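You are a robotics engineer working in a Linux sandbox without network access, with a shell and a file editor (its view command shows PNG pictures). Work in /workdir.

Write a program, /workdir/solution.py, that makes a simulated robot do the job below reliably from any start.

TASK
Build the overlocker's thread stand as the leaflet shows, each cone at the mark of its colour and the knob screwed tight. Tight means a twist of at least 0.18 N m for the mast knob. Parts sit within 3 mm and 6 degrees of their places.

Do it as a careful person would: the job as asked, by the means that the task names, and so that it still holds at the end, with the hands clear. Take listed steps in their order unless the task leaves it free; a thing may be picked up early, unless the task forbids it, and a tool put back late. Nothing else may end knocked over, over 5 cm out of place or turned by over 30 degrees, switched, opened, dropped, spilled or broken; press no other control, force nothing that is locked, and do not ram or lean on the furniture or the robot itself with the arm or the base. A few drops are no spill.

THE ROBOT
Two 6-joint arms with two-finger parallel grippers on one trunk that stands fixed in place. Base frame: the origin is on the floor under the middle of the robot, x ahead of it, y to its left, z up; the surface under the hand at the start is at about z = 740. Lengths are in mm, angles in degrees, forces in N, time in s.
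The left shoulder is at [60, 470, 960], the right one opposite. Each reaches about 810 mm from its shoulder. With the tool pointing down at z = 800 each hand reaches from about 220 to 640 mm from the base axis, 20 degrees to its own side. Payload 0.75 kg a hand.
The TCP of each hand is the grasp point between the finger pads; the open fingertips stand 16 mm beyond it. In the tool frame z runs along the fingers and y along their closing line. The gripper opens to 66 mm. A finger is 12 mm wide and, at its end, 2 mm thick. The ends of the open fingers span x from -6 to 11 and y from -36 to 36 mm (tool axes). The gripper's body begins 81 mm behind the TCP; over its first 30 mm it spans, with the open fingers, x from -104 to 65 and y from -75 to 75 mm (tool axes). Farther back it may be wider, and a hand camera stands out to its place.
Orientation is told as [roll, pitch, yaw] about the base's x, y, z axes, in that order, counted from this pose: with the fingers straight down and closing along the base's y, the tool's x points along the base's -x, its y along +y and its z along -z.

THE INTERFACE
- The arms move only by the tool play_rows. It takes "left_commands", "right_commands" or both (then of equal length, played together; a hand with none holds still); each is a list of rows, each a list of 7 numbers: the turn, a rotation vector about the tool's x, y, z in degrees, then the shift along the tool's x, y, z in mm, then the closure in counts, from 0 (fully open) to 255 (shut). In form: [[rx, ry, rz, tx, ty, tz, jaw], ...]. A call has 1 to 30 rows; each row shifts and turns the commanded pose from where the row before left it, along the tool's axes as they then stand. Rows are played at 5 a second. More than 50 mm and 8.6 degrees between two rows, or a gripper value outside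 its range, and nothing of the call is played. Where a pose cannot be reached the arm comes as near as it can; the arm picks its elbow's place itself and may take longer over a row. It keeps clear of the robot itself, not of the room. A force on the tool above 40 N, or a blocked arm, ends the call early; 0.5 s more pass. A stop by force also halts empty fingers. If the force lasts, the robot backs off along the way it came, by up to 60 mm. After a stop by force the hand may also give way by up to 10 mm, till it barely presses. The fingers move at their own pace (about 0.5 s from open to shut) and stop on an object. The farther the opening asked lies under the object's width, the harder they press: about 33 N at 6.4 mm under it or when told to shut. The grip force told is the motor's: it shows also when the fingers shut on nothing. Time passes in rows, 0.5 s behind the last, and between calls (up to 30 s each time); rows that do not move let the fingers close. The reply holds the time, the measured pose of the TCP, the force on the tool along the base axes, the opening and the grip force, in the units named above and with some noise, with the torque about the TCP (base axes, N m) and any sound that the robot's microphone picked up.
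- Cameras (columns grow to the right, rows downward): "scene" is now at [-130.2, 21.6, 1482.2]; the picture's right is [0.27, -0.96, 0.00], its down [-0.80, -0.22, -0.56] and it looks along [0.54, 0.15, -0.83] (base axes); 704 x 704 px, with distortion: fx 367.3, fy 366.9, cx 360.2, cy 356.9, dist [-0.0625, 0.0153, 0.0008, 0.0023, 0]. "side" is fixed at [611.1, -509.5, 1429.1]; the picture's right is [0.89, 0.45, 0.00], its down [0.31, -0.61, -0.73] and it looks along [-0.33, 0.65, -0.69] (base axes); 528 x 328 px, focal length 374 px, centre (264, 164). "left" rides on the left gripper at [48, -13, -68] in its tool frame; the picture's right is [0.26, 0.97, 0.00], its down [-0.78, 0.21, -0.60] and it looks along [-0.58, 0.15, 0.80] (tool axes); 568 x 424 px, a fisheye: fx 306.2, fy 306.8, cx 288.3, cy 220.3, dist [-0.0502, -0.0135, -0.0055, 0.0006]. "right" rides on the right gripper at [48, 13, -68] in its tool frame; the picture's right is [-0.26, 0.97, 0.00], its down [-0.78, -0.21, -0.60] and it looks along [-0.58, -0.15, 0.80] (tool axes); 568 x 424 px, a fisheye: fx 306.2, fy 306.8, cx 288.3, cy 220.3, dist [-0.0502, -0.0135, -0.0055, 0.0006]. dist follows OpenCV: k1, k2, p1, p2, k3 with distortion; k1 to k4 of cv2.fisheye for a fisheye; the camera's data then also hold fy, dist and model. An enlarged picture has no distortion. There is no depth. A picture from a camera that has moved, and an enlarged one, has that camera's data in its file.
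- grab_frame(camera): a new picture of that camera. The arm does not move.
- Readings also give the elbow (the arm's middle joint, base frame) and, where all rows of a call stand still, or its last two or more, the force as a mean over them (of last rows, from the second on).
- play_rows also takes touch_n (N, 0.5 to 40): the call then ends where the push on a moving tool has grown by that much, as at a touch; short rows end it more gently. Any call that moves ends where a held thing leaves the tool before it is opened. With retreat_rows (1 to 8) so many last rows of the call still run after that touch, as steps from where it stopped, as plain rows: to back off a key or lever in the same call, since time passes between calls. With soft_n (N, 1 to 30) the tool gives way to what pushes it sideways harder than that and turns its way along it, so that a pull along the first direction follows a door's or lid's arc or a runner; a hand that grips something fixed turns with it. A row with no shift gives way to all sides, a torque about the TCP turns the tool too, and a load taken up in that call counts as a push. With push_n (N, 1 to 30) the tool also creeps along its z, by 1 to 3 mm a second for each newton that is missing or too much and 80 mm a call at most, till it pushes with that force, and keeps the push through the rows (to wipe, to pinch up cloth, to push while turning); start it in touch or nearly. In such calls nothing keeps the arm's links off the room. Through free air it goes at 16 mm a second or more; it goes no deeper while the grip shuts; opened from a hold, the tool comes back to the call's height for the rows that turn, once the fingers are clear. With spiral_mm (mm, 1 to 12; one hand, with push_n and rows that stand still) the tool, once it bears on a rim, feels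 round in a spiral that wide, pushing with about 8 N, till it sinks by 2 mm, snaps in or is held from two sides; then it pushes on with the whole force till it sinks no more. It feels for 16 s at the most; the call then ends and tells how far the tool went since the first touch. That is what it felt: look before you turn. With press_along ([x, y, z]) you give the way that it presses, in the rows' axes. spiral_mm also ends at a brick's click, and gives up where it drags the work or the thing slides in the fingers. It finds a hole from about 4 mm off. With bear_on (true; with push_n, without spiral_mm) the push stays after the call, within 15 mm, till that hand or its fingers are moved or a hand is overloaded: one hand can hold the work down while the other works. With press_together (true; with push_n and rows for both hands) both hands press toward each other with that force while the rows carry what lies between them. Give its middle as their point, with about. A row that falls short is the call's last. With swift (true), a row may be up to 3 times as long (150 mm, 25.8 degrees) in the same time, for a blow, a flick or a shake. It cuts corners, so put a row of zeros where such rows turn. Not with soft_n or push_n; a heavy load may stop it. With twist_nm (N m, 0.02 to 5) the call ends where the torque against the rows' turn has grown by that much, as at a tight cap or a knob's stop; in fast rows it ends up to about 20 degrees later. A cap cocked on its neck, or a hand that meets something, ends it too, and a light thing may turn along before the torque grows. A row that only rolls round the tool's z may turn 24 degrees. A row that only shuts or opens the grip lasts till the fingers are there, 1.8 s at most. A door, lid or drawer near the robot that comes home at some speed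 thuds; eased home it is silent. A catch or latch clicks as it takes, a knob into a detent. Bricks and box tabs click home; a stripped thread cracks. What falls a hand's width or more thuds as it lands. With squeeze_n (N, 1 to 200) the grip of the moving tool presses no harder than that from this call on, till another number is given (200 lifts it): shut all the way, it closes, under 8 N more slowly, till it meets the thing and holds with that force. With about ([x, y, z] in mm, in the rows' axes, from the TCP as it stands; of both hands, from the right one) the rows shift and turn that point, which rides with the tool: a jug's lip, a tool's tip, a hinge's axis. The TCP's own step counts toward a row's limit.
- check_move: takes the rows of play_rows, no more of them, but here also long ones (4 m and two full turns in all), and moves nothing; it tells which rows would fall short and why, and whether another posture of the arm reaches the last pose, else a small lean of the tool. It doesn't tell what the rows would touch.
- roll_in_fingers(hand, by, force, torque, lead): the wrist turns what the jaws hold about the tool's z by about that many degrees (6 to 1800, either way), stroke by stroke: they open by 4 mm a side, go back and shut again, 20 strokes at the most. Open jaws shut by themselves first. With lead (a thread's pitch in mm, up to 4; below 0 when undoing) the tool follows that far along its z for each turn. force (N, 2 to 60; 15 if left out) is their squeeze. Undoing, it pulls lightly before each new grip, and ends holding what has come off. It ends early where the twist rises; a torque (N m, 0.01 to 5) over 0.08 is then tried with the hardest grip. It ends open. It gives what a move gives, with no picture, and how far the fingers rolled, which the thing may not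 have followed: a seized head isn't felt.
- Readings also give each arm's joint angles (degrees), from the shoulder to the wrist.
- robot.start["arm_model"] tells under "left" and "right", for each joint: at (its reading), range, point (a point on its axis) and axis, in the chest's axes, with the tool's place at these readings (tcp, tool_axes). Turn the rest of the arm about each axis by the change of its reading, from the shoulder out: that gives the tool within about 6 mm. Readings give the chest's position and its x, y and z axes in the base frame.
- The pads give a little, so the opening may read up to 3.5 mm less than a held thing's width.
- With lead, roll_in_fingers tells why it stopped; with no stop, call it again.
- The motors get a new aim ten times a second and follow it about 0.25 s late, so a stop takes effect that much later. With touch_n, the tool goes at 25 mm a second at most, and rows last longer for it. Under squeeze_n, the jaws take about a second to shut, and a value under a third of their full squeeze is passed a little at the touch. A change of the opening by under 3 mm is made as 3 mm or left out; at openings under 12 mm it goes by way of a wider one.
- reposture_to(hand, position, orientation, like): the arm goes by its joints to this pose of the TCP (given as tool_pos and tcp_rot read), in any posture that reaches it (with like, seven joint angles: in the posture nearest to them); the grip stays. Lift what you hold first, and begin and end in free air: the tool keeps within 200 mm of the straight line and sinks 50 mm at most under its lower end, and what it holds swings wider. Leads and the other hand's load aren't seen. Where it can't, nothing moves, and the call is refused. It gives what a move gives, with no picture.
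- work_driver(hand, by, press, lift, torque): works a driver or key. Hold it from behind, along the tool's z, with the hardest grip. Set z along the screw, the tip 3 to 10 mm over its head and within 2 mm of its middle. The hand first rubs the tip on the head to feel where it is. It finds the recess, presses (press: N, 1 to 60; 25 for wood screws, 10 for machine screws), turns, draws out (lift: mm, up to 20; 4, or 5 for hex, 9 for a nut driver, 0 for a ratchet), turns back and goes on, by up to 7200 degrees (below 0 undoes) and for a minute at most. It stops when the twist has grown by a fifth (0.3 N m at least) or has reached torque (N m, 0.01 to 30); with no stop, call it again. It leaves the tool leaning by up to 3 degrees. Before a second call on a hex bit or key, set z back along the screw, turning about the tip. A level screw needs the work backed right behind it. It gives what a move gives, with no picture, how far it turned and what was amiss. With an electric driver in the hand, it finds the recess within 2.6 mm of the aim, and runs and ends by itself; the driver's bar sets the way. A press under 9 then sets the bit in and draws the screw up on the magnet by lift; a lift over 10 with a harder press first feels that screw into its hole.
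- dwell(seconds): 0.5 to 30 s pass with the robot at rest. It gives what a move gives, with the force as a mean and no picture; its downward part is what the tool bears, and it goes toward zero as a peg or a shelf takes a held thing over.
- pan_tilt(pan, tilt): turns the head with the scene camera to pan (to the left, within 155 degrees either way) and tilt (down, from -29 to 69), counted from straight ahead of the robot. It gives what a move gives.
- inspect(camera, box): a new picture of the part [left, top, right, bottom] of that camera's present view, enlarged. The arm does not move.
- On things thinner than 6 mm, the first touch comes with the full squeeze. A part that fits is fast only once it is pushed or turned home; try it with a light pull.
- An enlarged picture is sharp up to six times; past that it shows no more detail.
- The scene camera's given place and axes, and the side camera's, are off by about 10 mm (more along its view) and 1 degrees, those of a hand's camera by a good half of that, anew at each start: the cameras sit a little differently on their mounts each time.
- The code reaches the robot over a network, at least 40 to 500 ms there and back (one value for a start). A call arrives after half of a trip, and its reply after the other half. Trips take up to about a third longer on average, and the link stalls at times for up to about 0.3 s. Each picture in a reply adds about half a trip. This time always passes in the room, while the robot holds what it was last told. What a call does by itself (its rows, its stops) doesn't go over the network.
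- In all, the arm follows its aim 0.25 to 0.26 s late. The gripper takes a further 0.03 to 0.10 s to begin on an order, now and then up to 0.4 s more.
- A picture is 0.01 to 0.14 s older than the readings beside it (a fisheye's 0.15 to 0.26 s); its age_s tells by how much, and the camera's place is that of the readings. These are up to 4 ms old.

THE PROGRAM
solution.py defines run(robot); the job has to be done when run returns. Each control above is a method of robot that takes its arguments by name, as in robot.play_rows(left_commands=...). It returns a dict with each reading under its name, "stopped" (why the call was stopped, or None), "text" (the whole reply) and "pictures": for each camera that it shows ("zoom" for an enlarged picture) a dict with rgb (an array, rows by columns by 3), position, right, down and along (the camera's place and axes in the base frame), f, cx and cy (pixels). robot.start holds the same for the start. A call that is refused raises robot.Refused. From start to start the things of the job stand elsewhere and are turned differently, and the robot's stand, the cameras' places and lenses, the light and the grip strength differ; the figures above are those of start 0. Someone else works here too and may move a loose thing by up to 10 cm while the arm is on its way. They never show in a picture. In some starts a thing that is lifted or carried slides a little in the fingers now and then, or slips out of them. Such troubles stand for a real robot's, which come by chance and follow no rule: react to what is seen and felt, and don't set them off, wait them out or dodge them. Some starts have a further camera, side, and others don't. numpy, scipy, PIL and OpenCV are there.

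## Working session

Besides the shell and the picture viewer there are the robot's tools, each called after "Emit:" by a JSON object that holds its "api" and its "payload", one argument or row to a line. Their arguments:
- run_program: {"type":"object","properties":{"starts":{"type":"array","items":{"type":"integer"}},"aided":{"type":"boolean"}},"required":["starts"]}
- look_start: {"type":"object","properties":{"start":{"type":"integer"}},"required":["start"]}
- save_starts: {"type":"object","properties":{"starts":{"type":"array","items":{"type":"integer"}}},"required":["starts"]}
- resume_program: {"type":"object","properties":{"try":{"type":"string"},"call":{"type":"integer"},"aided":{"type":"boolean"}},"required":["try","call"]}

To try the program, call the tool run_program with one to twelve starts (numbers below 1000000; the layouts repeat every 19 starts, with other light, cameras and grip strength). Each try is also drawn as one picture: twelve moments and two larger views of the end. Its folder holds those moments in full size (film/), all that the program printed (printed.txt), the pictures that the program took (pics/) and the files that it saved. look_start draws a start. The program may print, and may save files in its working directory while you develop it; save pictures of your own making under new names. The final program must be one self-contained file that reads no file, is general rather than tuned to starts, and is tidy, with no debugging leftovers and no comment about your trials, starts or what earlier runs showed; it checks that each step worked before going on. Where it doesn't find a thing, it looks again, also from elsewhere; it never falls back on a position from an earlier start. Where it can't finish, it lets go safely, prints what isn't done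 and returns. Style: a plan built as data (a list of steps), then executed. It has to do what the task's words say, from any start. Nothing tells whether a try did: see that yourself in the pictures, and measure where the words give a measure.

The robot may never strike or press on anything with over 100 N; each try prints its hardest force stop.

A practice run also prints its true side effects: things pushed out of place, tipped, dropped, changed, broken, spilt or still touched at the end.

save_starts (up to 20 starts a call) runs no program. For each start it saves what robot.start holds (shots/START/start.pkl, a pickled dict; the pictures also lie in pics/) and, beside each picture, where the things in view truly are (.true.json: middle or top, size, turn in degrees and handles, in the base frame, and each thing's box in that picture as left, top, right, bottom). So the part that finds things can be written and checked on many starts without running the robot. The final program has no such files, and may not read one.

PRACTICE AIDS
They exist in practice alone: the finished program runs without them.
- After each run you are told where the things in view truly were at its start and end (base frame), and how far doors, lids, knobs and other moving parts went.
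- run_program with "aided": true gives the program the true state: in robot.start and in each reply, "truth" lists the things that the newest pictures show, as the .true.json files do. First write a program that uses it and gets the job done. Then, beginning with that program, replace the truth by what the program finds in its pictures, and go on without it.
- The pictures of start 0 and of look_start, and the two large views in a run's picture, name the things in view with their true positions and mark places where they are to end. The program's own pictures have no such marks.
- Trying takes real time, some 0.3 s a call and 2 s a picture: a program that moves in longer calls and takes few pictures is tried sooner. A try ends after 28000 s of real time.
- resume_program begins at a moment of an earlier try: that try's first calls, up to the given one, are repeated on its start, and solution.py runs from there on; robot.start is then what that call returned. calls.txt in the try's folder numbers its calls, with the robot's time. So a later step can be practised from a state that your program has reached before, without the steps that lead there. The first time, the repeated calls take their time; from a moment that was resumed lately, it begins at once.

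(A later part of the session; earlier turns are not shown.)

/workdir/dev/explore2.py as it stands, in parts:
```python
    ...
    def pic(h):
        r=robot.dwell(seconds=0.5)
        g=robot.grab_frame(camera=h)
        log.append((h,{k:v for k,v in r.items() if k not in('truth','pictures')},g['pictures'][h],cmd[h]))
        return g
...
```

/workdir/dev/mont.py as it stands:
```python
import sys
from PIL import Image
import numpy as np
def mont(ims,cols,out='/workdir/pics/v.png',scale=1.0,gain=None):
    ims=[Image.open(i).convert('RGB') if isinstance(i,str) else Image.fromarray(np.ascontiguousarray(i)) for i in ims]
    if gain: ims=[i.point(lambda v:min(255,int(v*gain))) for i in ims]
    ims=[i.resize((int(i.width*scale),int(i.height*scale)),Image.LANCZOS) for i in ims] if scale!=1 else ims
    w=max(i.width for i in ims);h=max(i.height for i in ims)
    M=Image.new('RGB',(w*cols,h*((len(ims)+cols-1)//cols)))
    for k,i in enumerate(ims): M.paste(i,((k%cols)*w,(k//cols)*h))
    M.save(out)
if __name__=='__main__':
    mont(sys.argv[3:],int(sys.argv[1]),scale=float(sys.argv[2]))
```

View /workdir/pics/v.png

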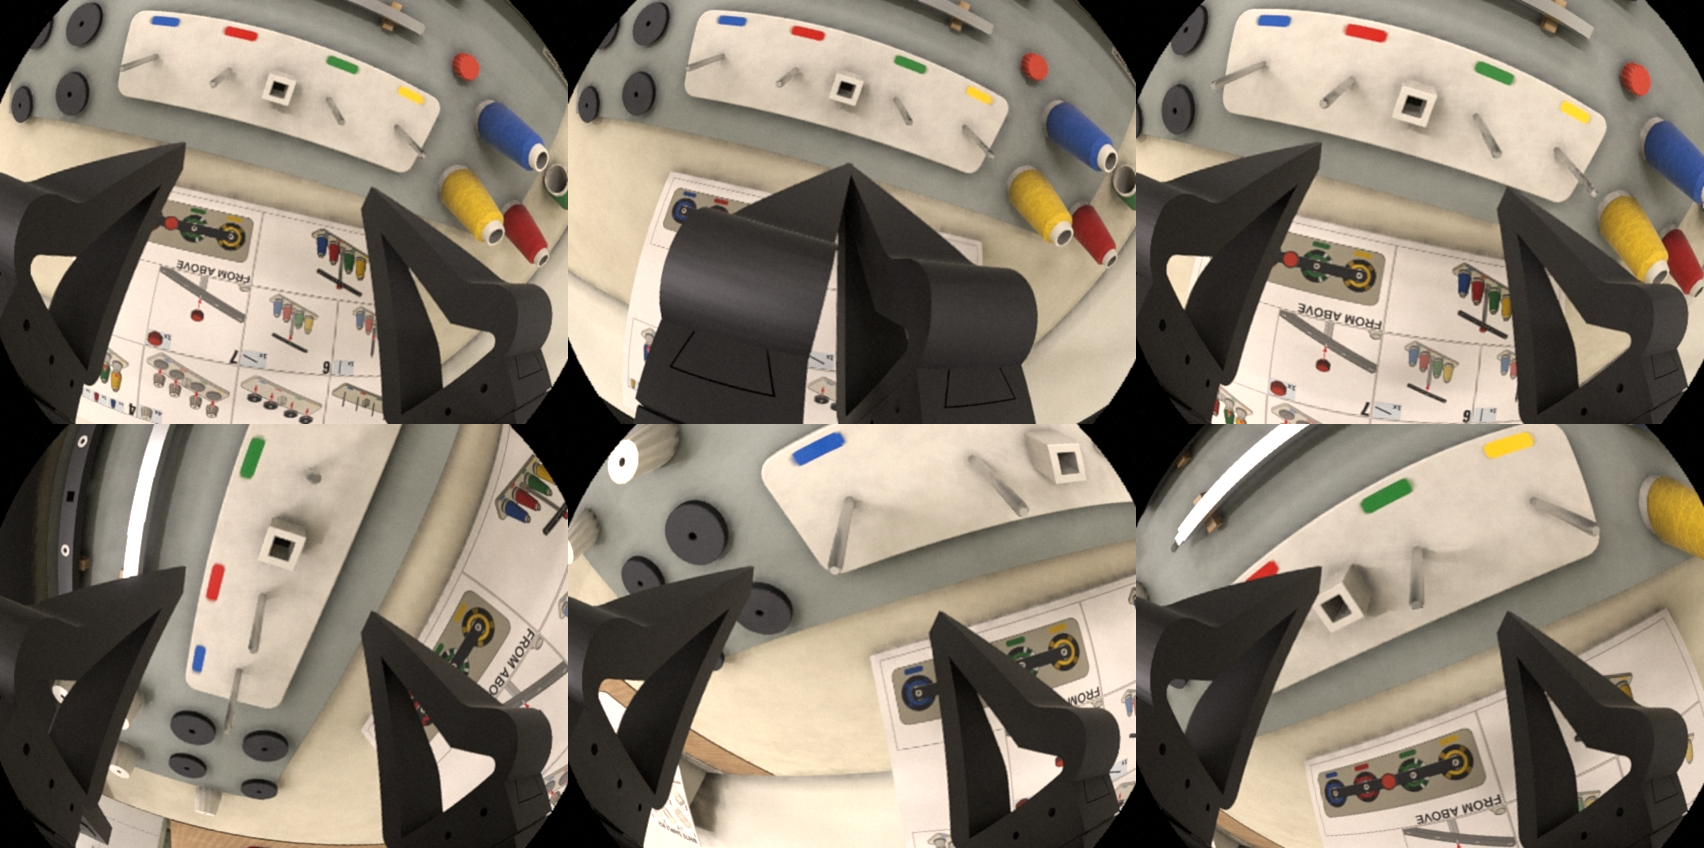

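```bash
cd /workdir/dev; cat > v0.py <<'EOF'
import numpy as np, cv2
from scipy.spatial.transform import Rotation as Rot
from scipy.ndimage import map_coordinates
def unit(v):
    v=np.asarray(v,float); return v/np.maximum(np.linalg.norm(v,axis=-1,keepdims=True),1e-12)
def rot(v): return Rot.from_rotvec(v,degrees=True).as_matrix()
def rvec(R): return Rot.from_matrix(R).as_rotvec(degrees=True)
def pose(R=np.eye(3),p=(0,0,0)):
    T=np.eye(4);T[:3,:3]=R;T[:3,3]=p;return T
def inv(T): return pose(T[:3,:3].T,-T[:3,:3].T@T[:3,3])
def at(T,P): return np.asarray(P,float)@T[:3,:3].T+T[:3,3]
R0=np.diag([-1.,1.,-1.])
def Rof(rpy): return Rot.from_euler('xyz',rpy,degrees=True).as_matrix()@R0
class View:
    def __init__(s,pic):
        s.rgb=np.asarray(pic['rgb']); s.h,s.w=s.rgb.shape[:2]
        R=Rot.from_matrix(np.array([pic['right'],pic['down'],pic['along']]).T).as_matrix()
        s.T=pose(R,pic['position']); s.told=s.T.copy()
        s.f=np.array([pic['f'],pic.get('fy',pic['f'])]); s.c=np.array([pic['cx'],pic['cy']])-0.5
        s.k=np.array(pic.get('dist',np.zeros(5)),float); s.fish=pic.get('model')=='fisheye'
        s.img=cv2.GaussianBlur(s.rgb.astype(np.float32),(0,0),0.7)
    def lens(s,C):
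        x,y,z=C[...,0],C[...,1],C[...,2]; k=s.k
        if s.fish:
            r=np.maximum(np.hypot(x,y),1e-9); t=np.minimum(np.arctan2(r,z),1.5); t2=t*t
            g=t*(1+t2*(k[0]+t2*(k[1]+t2*(k[2]+t2*k[3]))))/r
            u,v=x*g,y*g
        else:
            z=np.maximum(z,1e-3); x=x/z;y=y/z; r2=x*x+y*y; g=1+r2*(k[0]+r2*(k[1]+r2*k[4]))
            u=x*g+2*k[2]*x*y+k[3]*(r2+2*x*x); v=y*g+k[2]*(r2+2*y*y)+2*k[3]*x*y
        return np.stack([u,v],-1)*s.f+s.c
    def project(s,P,T=None): return s.lens(at(inv(s.T if T is None else T),P))
    def rays(s,uv):
        uv=np.asarray(uv,float); n=(uv.reshape(-1,1,2)-s.c)/s.f
        if s.fish:
            n=n[:,0]; r=np.maximum(np.linalg.norm(n,axis=1),1e-9); t=r.copy(); k=s.k
            for _ in range(12):
                t2=t*t; t=np.minimum(r/(1+t2*(k[0]+t2*(k[1]+t2*(k[2]+t2*k[3])))),1.5)
            C=np.c_[n*(np.sin(t)/r)[:,None],np.cos(t)]
        else:
            n=cv2.undistortPoints(n,np.eye(3),s.k)[:,0]; C=unit(np.c_[n,np.ones(len(n))])
        return (C@s.T[:3,:3].T).reshape(uv.shape[:-1]+(3,))
    def on_level(s,uv,z):
        d=s.rays(uv); o=s.T[:3,3]; return o+d*((z-o[2])/d[...,2:3])
    def sample(s,uv):
        uv=np.asarray(uv,np.float32)
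        return np.stack([map_coordinates(s.img[...,c],[uv[...,1],uv[...,0]],order=1,mode='nearest') for c in range(3)],-1)
EOF
cat > t1.py <<'EOF'
from v0 import *
import pickle,json
from PIL import Image
def load(p):
    d=json.load(open(p+'.json')); d['rgb']=np.array(Image.open(p+'.png').convert('RGB')); return View(d)
if __name__=='__main__':
    v=load('../runs/002_start0/pics/009_zoom')
    for n,uv,z in [('Y',(149,266),761),('G',(274,292),761),('R',(440,327),761),('B',(574,356),761),('sY',(173,217),761),('sG',(294,241),761),('sR',(457,275),761),('sB',(588,302),761),
      ('tY',(158,138),833),('tG',(286,163),833),('tR',(457,197),833),('tB',(594,224),833),('sock',(373,226),791),('Y0',(122,261),761),('Y1',(177,271),761),('so',(358,208),791),('so',(399,216),791),('so',(389,245),791),('so',(348,237),791),
      ('e1',(42,472),771),('e2',(181,506),771),('h',(272,528),771),('e3',(365,551),771),('e4',(516,587),771),('m0',(138,356),771),('m1',(478,431),771),('m2',(497,441),769),('m3',(517,455),765)]:
        print(n,v.on_level(uv,z).round(1))
EOF
python3 t1.py
```

```text
Y [381.6 332.9 761. ]
G [382.9 257.3 761. ]
R [384.3 160.1 761. ]
B [384.8  84.2 761. ]
sY [419.  333.1 761. ]
sG [420.6 258.2 761. ]
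sR [421.5 160.1 761. ]
sB [422.4  83.9 761. ]
tY [417.3 332.2 833. ]
tG [418.3 257.1 833. ]
tR [419.3 160.  833. ]
tB [420.3  85.  833. ]
sock [420.4 209.  791. ]
Y0 [380.9 349.3 761. ]
Y1 [382.5 316.  761. ]
so [430.7 221.1 791. ]
so [431.2 196.9 791. ]
so [409.8 196.5 791. ]
so [409.2 220.3 791. ]
e1 [238.6 331.  771. ]
e2 [239.2 255.5 771. ]
h [239.7 207.4 771. ]
e3 [239.9 159.3 771. ]
e4 [240.9  83.5 771. ]
m0 [316.7 311.1 771. ]
m1 [319.6 122.2 771. ]
m2 [317.6 111.5 769. ]
m3 [314.6 100.  765. ]
```

```bash
cd /workdir/dev; cat >> v0.py <<'EOF'
from scipy.optimize import least_squares
def seg(a,b,n,m=0.1):
    a=np.array(a,float);b=np.array(b,float); t=np.linspace(m,1-m,n)[:,None]
    return a+(b-a)*t,np.tile(unit(b-a),(n,1))
def arc(c,r,n,a0=0,a1=360):
    a=np.radians(a0+(a1-a0)*(np.arange(n)+.5)/n); z=0*a
    return np.array(c,float)+r*np.c_[np.cos(a),np.sin(a),z],np.c_[-np.sin(a),np.cos(a),z]
def join(parts): return tuple(np.concatenate(x) for x in zip(*parts))
def rrect(c,hx,hy,r,nx,ny,nr):
    c=np.array(c,float); o=[]
    for k,(sx,sy) in enumerate([(1,1),(-1,1),(-1,-1),(1,-1)]):
        if nr:o.append(arc(c+[sx*(hx-r),sy*(hy-r),0],r,nr,90*k,90*k+90))
    if ny:o+=[seg(c+[hx,-hy+r,0],c+[hx,hy-r,0],ny),seg(c+[-hx,hy-r,0],c+[-hx,-hy+r,0],ny)]
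    if nx:o+=[seg(c+[hx-r,hy,0],c+[-hx+r,hy,0],nx),seg(c+[-hx+r,-hy,0],c+[hx-r,-hy,0],nx)]
    return join(o)
def flanks(eye,c,z0,r0,z1,r1,n,m=0.1):
    e=np.asarray(eye)-np.array([c[0],c[1],0]); k=(r0-r1)/(z1-z0)
    d=np.hypot(e[0],e[1]); ca=np.clip((r0-k*(e[2]-z0))/d,-1,1); a=np.arctan2(e[1],e[0]); o=[]
    for sgn in(1,-1):
        b=a+sgn*np.arccos(ca); u=np.array([np.cos(b),np.sin(b)])
        A=[*(c[:2]+r0*u),z0];B=[*(c[:2]+r1*u),z1]
        o.append(seg(A,B,n,m) if sgn>0 else seg(B,A,n,m))
    return join(o)
def with_(pt,want): return pt[0],pt[1],np.tile(np.array(want,float),(len(pt[0]),1))
def normals(v,P,T):
    uv=v.project(P); t=unit(v.project(P+0.2*T)-uv); return uv,np.c_[t[:,1],-t[:,0]]
def seek(v,uv,n,W,reach):
    st=0.5; o=np.arange(-reach-1,reach+1.01,st)
    pr=v.sample(uv[:,None]+n[:,None]*o[None,:,None]); g=(pr[:,2:]-pr[:,:-2])/(2*st); o=o[1:-1]
    r=np.where(np.abs(W).sum(1)[:,None]>0,np.einsum('nmc,nc->nm',g,W),np.linalg.norm(g,axis=2)/1.7)
    pk=(r[:,1:-1]>=r[:,:-2])&(r[:,1:-1]>=r[:,2:])
    sc=np.where(pk,r[:,1:-1]*np.exp(-0.5*(o[1:-1]/reach)**2),-1); j=sc.argmax(1)+1; i=np.arange(len(j))
    a,b,c=r[i,j-1],r[i,j],r[i,j+1]; d=o[j]+st*0.5*(a-c)/np.minimum(a-2*b+c,-1e-6)
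    return d,np.where(sc.max(1)>0,b,0)
EOF
cat > ba.py <<'EOF'
from t1 import *
from mont import mont
import sys
from scipy.sparse import lil_matrix
COL={'yellow':(0,.3,-1),'green':(-1,0,-.3),'red':(0,-.7,-.3),'blue':(-.8,-.3,0)}
G=dict(y1=48,y2=123,mx=-37,ml=16,mw=5,zt=761,rc=14,so=11,si=6.5,zs=789,sr=3,hx=47,hy=162,sx=0)
def model(g,eye):
    o=[];tag=[]
    for y,c in zip([g['y2'],g['y1'],-g['y1'],-g['y2']],COL):
        o.append(with_(rrect((g['mx'],y,g['zt']),g['mw'],g['ml'],g['mw'],0,6,2),COL[c]))
        o.append(with_(flanks(eye,np.array([g['sx'],y]),g['zt']+15,g['sr'],830,g['sr'],6),(0,0,0)))
    P,T=rrect((0,0,g['zt']),g['hx'],g['hy'],g['rc'],8,30,3)
    out=np.c_[T[:,1],-T[:,0],0*T[:,0]]; 
    P=P.copy(); P[:,2]-=np.where(((eye-P)*out).sum(1)>0,0,0)
    o.append(with_((P,T),(.4,.3,.3)))
    o.append(with_(rrect((g['sx'],0,g['zs']),g['si'],g['si'],0,4,4,0),(-.33,-.33,-.33)))
    o.append(with_(rrect((g['sx'],0,g['zs']),g['so'],g['so'],0,4,4,0),(.33,.33,.33)))
    return join(o)
def fingers(v):
    m=(v.img.max(2)<75).astype(np.uint8); m=cv2.morphologyEx(m,cv2.MORPH_CLOSE,np.ones((3,3)))
    n,l,s,_=cv2.connectedComponentsWithStats(m); big=np.isin(l,[i for i in range(1,n) if s[i,4]>3000])
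    return cv2.dilate(big.astype(np.uint8),np.ones((9,9)))>0
def valid(v,uv):
    ok=(uv[:,0]>4)&(uv[:,0]<v.w-5)&(uv[:,1]>4)&(uv[:,1]<v.h-5)
    ij=np.clip(uv,0,[v.w-1,v.h-1]).astype(int); return ok&~v.mask[ij[:,1],ij[:,0]]
def moved(T,x): return pose(rot(x[:3])@T[:3,:3],T[:3,3]+x[3:])
def marks(v):
    im=v.img; mx=im.max(2); s=(mx-im.min(2))/(mx+1); h=cv2.cvtColor(im/255,cv2.COLOR_RGB2HSV)[...,0]; out={}
    for c,hh in dict(yellow=48,green=115,red=2,blue=222).items():
        m=(s>0.45)&(np.abs((h-hh+180)%360-180)<25)&(mx>40)
        n,l,st,cen=cv2.connectedComponentsWithStats(m.astype(np.uint8)); out[c]=[(cen[i],st[i,4]) for i in range(1,n) if st[i,4]>60]
    return out
def init(v,g):
    M=marks(v); P=np.array([(g['mx'],y,g['zt']) for y in [g['y2'],g['y1'],-g['y1'],-g['y2']]]); uv=v.project(P); A=[];B=[]
    for p,u,c in zip(P,uv,COL):
        if M[c]:
            b=min(M[c],key=lambda b:np.linalg.norm(b[0]-u))
            if np.linalg.norm(b[0]-u)<35: A.append(p);B.append(b[0])
    if not A: return
    x=least_squares(lambda x:np.r_[(v.project(A,moved(v.T,x))-B).ravel()/1.5,x[:3]/3,x[3:]/6],np.zeros(6),loss='soft_l1').x; v.T=moved(v.T,x)
def fit(v,g,reaches=(8,5,3,2,2)):
    for re in reaches:
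        P,T,W=model(g,v.T[:3,3]); uv,n=normals(v,P,T); d,s=seek(v,uv,n,W,re); ok=valid(v,uv)&(s>2.5); tg=uv+n*d[:,None]
        w=np.minimum(s/10,1)*ok
        x=least_squares(lambda x:np.r_[((v.project(P,moved(v.T,x))-tg)*n).sum(1)*w,x[:3]/10,x[3:]/20],np.zeros(6),loss='cauchy',f_scale=re/5).x; v.T=moved(v.T,x)
    return tg,n,w,np.sqrt(np.mean(d[ok]**2)),ok.sum()
def draw(v,P,z=2):
    im=cv2.resize(v.rgb,None,fx=z,fy=z,interpolation=cv2.INTER_CUBIC)
    for u in v.project(P):
        if np.abs(u).max()<2000: cv2.circle(im,tuple(((u+.5)*z-.5).round().astype(int)),1,(255,0,255),-1)
    return im
if __name__=='__main__':
    L=pickle.load(open('../runs/003_start0/log.pkl','rb')); V=[View(l[2]) for l in L]
    C=np.array([407,205,0.])
    for v in V: v.T[:3,3]-=C; v.told[:3,3]-=C; v.mask=fingers(v); init(v,G)
    K=[k for k in G if k not in('hy','zt')]
    for it in range(4):
        obs=[fit(v,G) for v in V]; U=[i for i,o in enumerate(obs) if o[4]>60]
        def f(x):
            g=dict(G,**dict(zip(K,x))); r=[]
            for j,i in enumerate(U):
                v=V[i];tg,n,w=obs[i][:3]; T=moved(v.T,x[len(K)+6*j:len(K)+6*j+6]); r.append(((v.project(model(g,T[:3,3])[0],T)-tg)*n).sum(1)*w)
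            return np.concatenate(r)
        N=len(obs[0][0]); S=lil_matrix((N*len(U),len(K)+6*len(U))); S[:,:len(K)]=1
        for j in range(len(U)): S[N*j:N*j+N,len(K)+6*j:len(K)+6*j+6]=1
        x=least_squares(f,np.r_[[G[k] for k in K],np.zeros(6*len(U))],jac_sparsity=S,loss='cauchy',f_scale=0.5,x_scale='jac',max_nfev=12).x
        G.update(zip(K,x)); print({k:round(float(G[k]),2) for k in G})
    out=[]
    for l,v in zip(L,V):
        o=fit(v,G); Tt=pose(Rof(l[1]['left_tcp_rot']),l[1]['left_tool_pos']); Tt[:3,3]-=C
        Tt2=v.T@inv(v.told)@Tt
        print(np.round(l[1]['left_joint angles'],0),'dR',rvec(v.T[:3,:3]@v.told[:3,:3].T).round(2),'dTCP',(Tt2-Tt)[:3,3].round(1),'rms %.2f n %d'%o[3:])
        T=v.T.copy();T[:3,3]+=C;T2=v.told.copy();T2[:3,3]+=C; out.append((l[1],T,T2,o[4]))
    pickle.dump(out,open('poses0.pkl','wb'))
    mont([draw(V[i],model(G,V[i].T[:3,3])[0])[:600] for i in(5,20)],1)
EOF
time python3 ba.py
```

```text
{'y1': 48.19, 'y2': 123.55, 'mx': -36.94, 'ml': 15.4, 'mw': 4.75, 'zt': 761.0, 'rc': 14.31, 'so': 11.49, 'si': 6.41, 'zs': 790.45, 'sr': 2.9, 'hx': 46.91, 'hy': 162.0, 'sx': 0.12}
{'y1': 48.2, 'y2': 123.64, 'mx': -36.9, 'ml': 15.43, 'mw': 4.74, 'zt': 761.0, 'rc': 14.32, 'so': 11.47, 'si': 6.41, 'zs': 790.72, 'sr': 2.9, 'hx': 46.88, 'hy': 162.0, 'sx': 0.12}
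{'y1': 48.2, 'y2': 123.64, 'mx': -36.89, 'ml': 15.43, 'mw': 4.74, 'zt': 761.0, 'rc': 14.33, 'so': 11.46, 'si': 6.41, 'zs': 790.79, 'sr': 2.9, 'hx': 46.88, 'hy': 162.0, 'sx': 0.13}
{'y1': 48.2, 'y2': 123.64, 'mx': -36.88, 'ml': 15.43, 'mw': 4.74, 'zt': 761.0, 'rc': 14.33, 'so': 11.46, 'si': 6.4, 'zs': 790.81, 'sr': 2.9, 'hx': 46.87, 'hy': 162.0, 'sx': 0.14}
[40.  7.  0. 80.  0. 93. 40.] dR [1.27 0.44 3.62] dTCP [-5.5  4.9  7.6] rms 0.38 n 247
[38. 16.  0. 86.  0. 77. 37.] dR [1.18 0.62 3.54] dTCP [-4.8  4.8  7.3] rms 0.20 n 245
[38. 16.  0. 86.  0. 77. 37.] dR [1.15 0.58 3.54] dTCP [-4.7  5.   7. ] rms 0.19 n 245
[38. 16.  0. 86.  0. 77. 37.] dR [1.2  0.55 3.55] dTCP [-5.1  4.6  7.2] rms 0.25 n 247
[37. 16.  0. 86.  0. 77. 37.] dR [1.16 0.55 3.53] dTCP [-4.7  5.   7.1] rms 0.25 n 248
[37. 20.  0. 93.  0. 66. 37.] dR [1.12 0.55 3.47] dTCP [-4.8  4.8  6.8] rms 0.24 n 241
[ 28.  14.   0. 104.   0.  63.  28.] dR [1.1  0.54 3.43] dTCP [-4.9  5.2  7.2] rms 0.23 n 225
[45. 30.  0. 78.  0. 72. 45.] dR [1.26 0.36 3.53] dTCP [-4.9  4.8  6.3] rms 0.34 n 241
[38. 22.  0. 93.  0. 66. 38.] dR [1.21 0.45 3.48] dTCP [-4.5  4.9  6.9] rms 0.27 n 236
[38. 22.  0. 93.  0. 66. -7.] dR [1.4  0.18 3.52] dTCP [-1.   7.7  6.8] rms 0.18 n 192
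[ 38.  22.   0.  93.   0.  66. -52.] dR [ 1.36 -0.09  3.58] dTCP [3.7 7.2 6.4] rms 0.32 n 189
[37. 22.  0. 93. -0. 66. -8.] dR [1.38 0.23 3.51] dTCP [-1.   7.7  6.9] rms 0.24 n 190
[37. 22.  0. 93.  0. 66. 37.] dR [1.24 0.48 3.48] dTCP [-4.4  4.8  7. ] rms 0.26 n 238
[37. 22.  0. 93.  0. 67. 82.] dR [1.02 0.64 3.59] dTCP [-4.7  0.2  6.7] rms 0.33 n 156
[ 37.  22.   0.  93.  -0.  66. 127.] dR [0.55 0.4  3.61] dTCP [-2.1 -3.   6.8] rms 0.35 n 165
[37. 22.  0. 93.  0. 67. 38.] dR [1.24 0.48 3.47] dTCP [-4.5  4.6  7.1] rms 0.26 n 236
[ 47.  11.   0. 112. -20.  46.  60.] dR [-0.04  0.08  3.5 ] dTCP [-6.2  5.3  4.3] rms 0.35 n 222
[32. 32.  0. 67. 10. 97. 31.] dR [2.38 0.71 3.13] dTCP [-1.5  4.6  9. ] rms 0.27 n 211
[ 44.  31.   0.  80. -14.  84.  47.] dR [ 1.39 -1.07  3.55] dTCP [-3.9  1.6  8.5] rms 0.23 n 209
[ 30.  17.   0. 104.  22.  53.  17.] dR [0.96 1.86 2.79] dTCP [-5.8  6.9  4.6] rms 0.24 n 229
[48. 29.  0. 87. -1. 49.  4.] dR [0.81 0.63 3.49] dTCP [-2.3  8.4  3.5] rms 0.40 n 115
[42. 29.  0. 87.  0. 64. -3.] dR [1.48 0.17 3.54] dTCP [-0.7  7.4  6.5] rms 0.27 n 177
[ 32.  21.   0. 102.   0.  58. -12.] dR [1.42 0.19 3.49] dTCP [-1.1  7.7  6.6] rms 0.32 n 163
[ 23.  15.   0. 111.   0.  55. -22.] dR [ 1.07 -0.12  3.47] dTCP [-2.1  8.   6.2] rms 0.31 n 113
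[ 47.   9.   0. 112.  -0.  60.  47.] dR [1.12 0.18 3.28] dTCP [-4.6  6.1  5.4] rms 0.40 n 152
[ 55.   3.   0. 120.  -0.  58.  55.] dR [1.37 0.01 3.51] dTCP [-4.3  5.5  5.1] rms 0.53 n 171
[37. 20.  0. 94.  0. 66.  7.] dR [1.33 0.36 3.53] dTCP [-2.4  7.1  6.7] rms 0.19 n 220
real	0m36.285s
user	0m36.134s
sys	0m0.360s
```

View /workdir/pics/v.png

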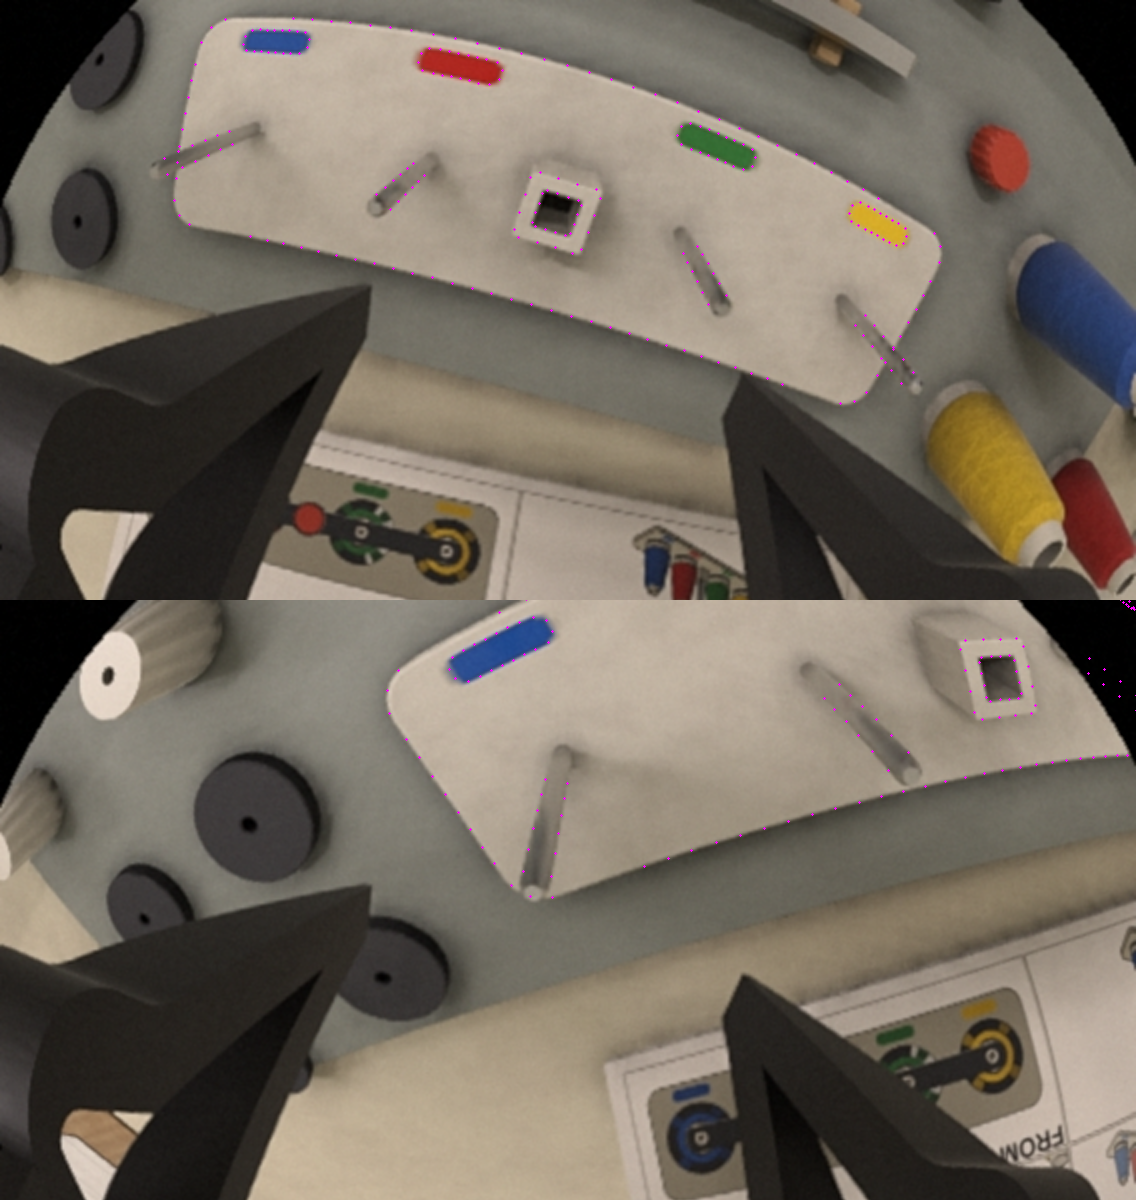

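```bash
cd /workdir/dev; cat > kin0.py <<'EOF'
from v0 import *
import pickle
S=pickle.load(open('../shots/0/start.pkl','rb'))
J=[0,1,3,4,5,6]
class Chain:
    def __init__(s,m):
        s.q0=np.array(m['at'])[J]; s.pt=np.array(m['point'])[J]+[0,0,960]; s.ax=unit(np.array(m['axis'])[J])
        s.T0=pose(Rot.from_matrix(np.array(m['tool_axes']).T).as_matrix(),np.array(m['tcp'])+[0,0,960])
    def fk(s,q,full=False):
        T=np.eye(4);A=[];P=[]
        for a,p,d in zip(s.ax,s.pt,q-s.q0):
            A.append(T[:3,:3]@a);P.append(at(T,p)); R=rot(a*d); T=T@pose(R,p-R@p)
        T=T@s.T0
        return (T,np.array(A),np.array(P)) if full else T
if __name__=='__main__':
    ch=Chain(S['arm_model']['left']); D=pickle.load(open('poses0.pkl','rb'))
    print(ch.fk(np.zeros(6),True))
    Q=np.array([d[0]['left_joint angles'] for d in D])[:,J]
    Tr=[pose(Rof(d[0]['left_tcp_rot']),d[0]['left_tool_pos']) for d in D]
    print('fk vs read',np.abs([ (ch.fk(q)-T)[:3,3] for q,T in zip(Q,Tr)]).max(0))
    X0=inv(Tr[0])@D[0][2]; print(X0.round(4))
    def grav(q):
        T,A,P=ch.fk(q,True); ms=[(P[1]*.5+P[2]*.5,.8,1),(P[2]*.5+P[4]*.5,.9,2),(at(T,[-5,0,-110]),.9,5)]
        return np.array([sum(m*9.8e-3*np.dot(A[j],np.cross(c-P[j],[0,0,-1])) for c,m,k in ms if j<=k) for j in range(6)])
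    Gq=np.array([grav(q) for q in Q])
    def res(x,mode):
        r=[]
        X=X0@pose(rot(x[6:9]),x[9:12])
        for q,g,T,d in zip(Q,Gq,Tr,D):
            dq=x[:6].copy()
            if mode>0: dq=dq+x[12:18]*g
            Tt=ch.fk(q+dq)@inv(ch.fk(q))@T
            if mode>1: Tt=Tt@pose(rot(x[18:21]),[0,0,0])
            Tc=Tt@X; Tm=d[1].copy(); Tm[:3,3]=np.array([407,205,761])+(Tm[:3,3]-[407,205,761])*0.995+x[21:24]
            a=Tm@inv(X); b=Tt
            r.append(np.r_[rvec(Tm[:3,:3]@Tc[:3,:3].T)*2,(a-b)[:3,3]])
        return np.array(r)
    np.set_printoptions(linewidth=200,suppress=True,precision=2)
    for mode in(0,1):
        f=least_squares(lambda x:np.r_[res(x,mode).ravel()/0.3,x[:6]/4,x[6:9]/.7,x[9:12]/5,x[12:18]/.5,x[18:21],x[21:]/1],np.zeros(24),loss='soft_l1')
        print(mode,f.x,res(f.x,mode).std(0))
    print(np.c_[res(f.x,1),[d[3] for d in D]])
EOF
python3 kin0.py
```

```text
(array([[ 9.99999490e-01,  6.48982347e-04, -7.74103255e-04,
         1.19516040e+02],
       [-6.49093314e-04,  9.99999779e-01, -1.43106358e-04,
         4.69935570e+02],
       [ 7.74010211e-04,  1.43608750e-04,  9.99999690e-01,
         1.75966176e+03],
       [ 0.00000000e+00,  0.00000000e+00,  0.00000000e+00,
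         1.00000000e+00]]), array([[ 0.00000000e+00,  0.00000000e+00, -1.00000000e+00],
       [ 9.82784268e-06,  1.00000000e+00,  0.00000000e+00],
       [ 9.82784268e-06,  1.00000000e+00, -1.22317940e-17],
       [-2.38835233e-05, -1.45975779e-06, -1.00000000e+00],
       [-8.16517945e-05,  9.99999993e-01,  8.60026376e-05],
       [-2.92601720e-05,  1.48252376e-04, -9.99999989e-01]]), array([[  60.        ,  470.        ,  912.        ],
       [  60.        ,  470.        ,  960.        ],
       [ 119.57677373,  470.06313333, 1259.94901908],
       [ 119.52370381,  469.97440546, 1459.99866119],
       [ 119.54420215,  469.93560122, 1559.95094018],
       [ 119.56844099,  470.01011753, 1664.65711889]]))
fk vs read [0.4811881  0.63604038 0.68855733]
[[  0.2582  -0.775   -0.5768  47.7697]
 [  0.9661   0.2071   0.1542 -12.7278]
 [ -0.      -0.5971   0.8022 -67.7533]
 [  0.       0.       0.       1.    ]]
0 [ 0.13 -0.18  0.02 -0.54  0.86  3.6   0.2   0.45  0.09  3.56  2.13 -8.33 -0.    0.   -0.   -0.    0.    0.    0.    0.    0.   -2.13  0.47  3.45] [0.19 0.24 0.16 0.23 0.23 0.46]
1 [ 0.14 -0.3   0.31 -0.54  0.91  3.61  0.2   0.46  0.09  3.55  2.21 -8.43 -0.    0.01 -0.08  0.    0.01 -0.01  0.    0.   -0.   -2.3   0.5   4.02] [0.19 0.25 0.16 0.22 0.21 0.44]
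[[  0.1    0.05  -0.15  -0.61  -0.33  -0.03 247.  ]
 [  0.01   0.12  -0.08   0.07  -0.16   0.06 245.  ]
 [ -0.08   0.18  -0.21  -0.3   -0.03  -0.09 245.  ]
 [  0.05   0.01  -0.13  -0.27  -0.44  -0.05 247.  ]
 [ -0.09   0.17  -0.12  -0.12  -0.03   0.13 248.  ]
 [ -0.04  -0.01   0.     0.04   0.09   0.21 241.  ]
 [ -0.26  -0.16  -0.09   0.07   0.2    0.44 225.  ]
 [  0.03  -0.16  -0.09  -0.15  -0.1   -0.62 241.  ]
 [ -0.    -0.02  -0.02   0.13   0.06   0.01 236.  ]
 [  0.07   0.17   0.12  -0.07   0.06   0.04 192.  ]
 [  0.31   0.17   0.29   0.06  -0.27  -0.34 189.  ]
 [  0.18   0.16   0.13   0.12   0.22  -0.   190.  ]
 [ -0.14  -0.07   0.03   0.27   0.24   0.2  238.  ]
 [  0.16  -0.07   0.21   0.1   -0.2   -0.16 156.  ]
 [ -0.12  -0.25   0.24   0.11   0.17   0.3  165.  ]
 [  0.04   0.04  -0.06   0.07  -0.13   0.19 236.  ]
 [  0.12  -0.13  -0.08  -0.28   0.25   0.05 222.  ]
 [ -0.12   0.26  -0.     0.35  -0.     0.18 211.  ]
 [  0.1   -0.04  -0.04  -0.48   0.04   0.07 209.  ]
 [ -0.19  -0.28  -0.14   0.21  -0.     0.15 229.  ]
 [  0.43  -0.24   0.09  -0.01  -0.08  -0.96 115.  ]
 [  0.23   0.06   0.21   0.17  -0.11  -0.09 177.  ]
 [  0.24  -0.11   0.13   0.15  -0.11   0.   163.  ]
 [ -0.38  -1.02   0.21  -0.22   0.04  -0.14 113.  ]
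 [ -0.25  -0.37  -0.41  -0.03   0.66  -1.11 152.  ]
 [  0.27  -0.37   0.14   0.2    0.09  -1.46 171.  ]
 [  0.12   0.     0.03  -0.04  -0.     0.31 220.  ]]
```

```bash
cd /workdir/dev; cat > explore3.py <<'EOF'
import sys; sys.path.insert(0,'/workdir/dev')
import numpy as np, pickle, time
from v0 import *
J=[0,1,3,4,5,6]
class Chain:
    def __init__(s,m):
        s.q0=np.array(m['at'])[J]; s.pt=np.array(m['point'])[J]+[0,0,960]; s.ax=unit(np.array(m['axis'])[J])
        s.T0=pose(Rot.from_matrix(np.array(m['tool_axes']).T).as_matrix(),np.array(m['tcp'])+[0,0,960])
    def fk(s,q,full=False):
        T=np.eye(4);A=[];P=[]
        for a,p,d in zip(s.ax,s.pt,q-s.q0):
            A.append(T[:3,:3]@a);P.append(at(T,p)); R=rot(a*d); T=T@pose(R,p-R@p)
        T=T@s.T0
        return (T,np.array(A),np.array(P)) if full else T
    def ik(s,G,q):
        q=np.array(q,float)
        for _ in range(30):
            T,A,P=s.fk(q,True); e=np.r_[G[:3,3]-T[:3,3],rvec(G[:3,:3]@T[:3,:3].T)]
            if np.abs(e).max()<1e-3:break
            Jm=np.c_[np.cross(A,T[:3,3]-P)*np.pi/180,A].T; q+=np.clip(np.linalg.solve(Jm,e),-15,15)
        return q
def run(robot):
    t0=time.time()
    log=[];fr=[]
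    s=robot.start
    H=('left','right')
    ch={h:Chain(s['arm_model'][h]) for h in H}
    cmd={h:pose(Rof(s[h+'_tcp_rot']),s[h+'_tool_pos']) for h in H}
    def goT(h,G,jaw=0,step=35,still=2):
        R,q=cmd[h][:3,:3],cmd[h][:3,3]; R1=G[:3,:3]; p=G[:3,3]
        rv=rvec(R.T@R1)
        n=int(max(1,np.ceil(np.linalg.norm(p-q)/step),np.ceil(np.linalg.norm(rv)/8)))
        rows=[[*(rv/n),*((R@rot(rv*i/n)).T@(p-q)/n),jaw] for i in range(n)]+[[0]*6+[jaw]]*still
        for i in range(0,len(rows),30):
            r=robot.play_rows(**{h+'_commands':[list(map(float,x)) for x in rows[i:i+30]]})
        cmd[h]=G
        if r['stopped']: print(r['stopped'])
        return r
    def go(h,p,rpy,**k): return goT(h,pose(Rof(rpy),p),**k)
    def pic(h,r,tag):
        g=robot.grab_frame(camera=h)
        log.append((h,{k:v for k,v in r.items() if k not in('truth','pictures')},g['pictures'][h],tag))
    base=[t for t in s['truth'] if 'stand' in t['name']][0]
    c=np.array(base['centre']); 
    if 'board' in base['name']: c[0]+=65
    X,Y=c[:2]
    for h in H:
        for j in (0,90,170,255):
            r=goT(h,cmd[h],jaw=j,still=4); pic(h,r,'jaw')
    print(robot.check_move(left_commands=[[0,0,0,0,0,5,0]]))
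    print(robot.check_move(left_commands=[[0,0,0,-600,0,5,0]]))
    for p,rpy in [((0,0,930),(0,0,0)),((0,60,920),(0,0,60)),((0,-30,900),(0,0,-90)),((-30,-60,900),(0,-25,-40)),((0,0,920),(25,0,0)),((0,0,920),(-25,0,0)),((0,0,940),(0,20,0)),((-100,-80,860),(0,10,0)),((-170,0,860),(0,10,0))]:
        pic('left',go('left',[X+p[0],Y+p[1],p[2]],rpy,still=4),'cal')
    for p,rpy in [((-20,-30,880),(0,0,-30)),((-40,100,1000),(0,-30,-20))]:
        r=go('left',[X+p[0],Y+p[1],p[2]],rpy,still=4)
        q=ch['left'].ik(cmd['left'],np.array(r['left_joint angles'])[J])
        sc=np.array([.25,.5,.35,.4,.4,.4])
        for d in [1,1,1,1,1,0,-1,-1,-1,-1,-1,-1,-1,-1,-1,0,5,3,0,-8,0,4]:
            q=q+d*sc*np.array([1,1,1,1,-1,1]); r=goT('left',ch['left'].fk(q),still=2)
            qm=ch['left'].ik(pose(Rof(r['left_tcp_rot']),r['left_tool_pos']),q); fr.append((q,qm,r['left_force'],r['left_ft_torque'],r['time']))
    go('left',[330,560,1100],(0,0,0))
    for p,rpy in [((330,-60,950),(0,-20,50)),((330,-40,950),(0,-30,0)),((300,-60,920),(0,-20,110))]:
        pic('right',go('right',p,rpy,still=4),'cal')
    go('right',[300,-330,1080],(0,0,0))
    r=robot.pan_tilt(pan=np.degrees(np.arctan2(Y,X+130)),tilt=50); pic('scene',r,'head')
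    pickle.dump((s,log,fr),open('log.pkl','wb'))
    print('real',time.time()-t0)
EOF
cp explore3.py ../solution.py
```

```text
(no output)
```

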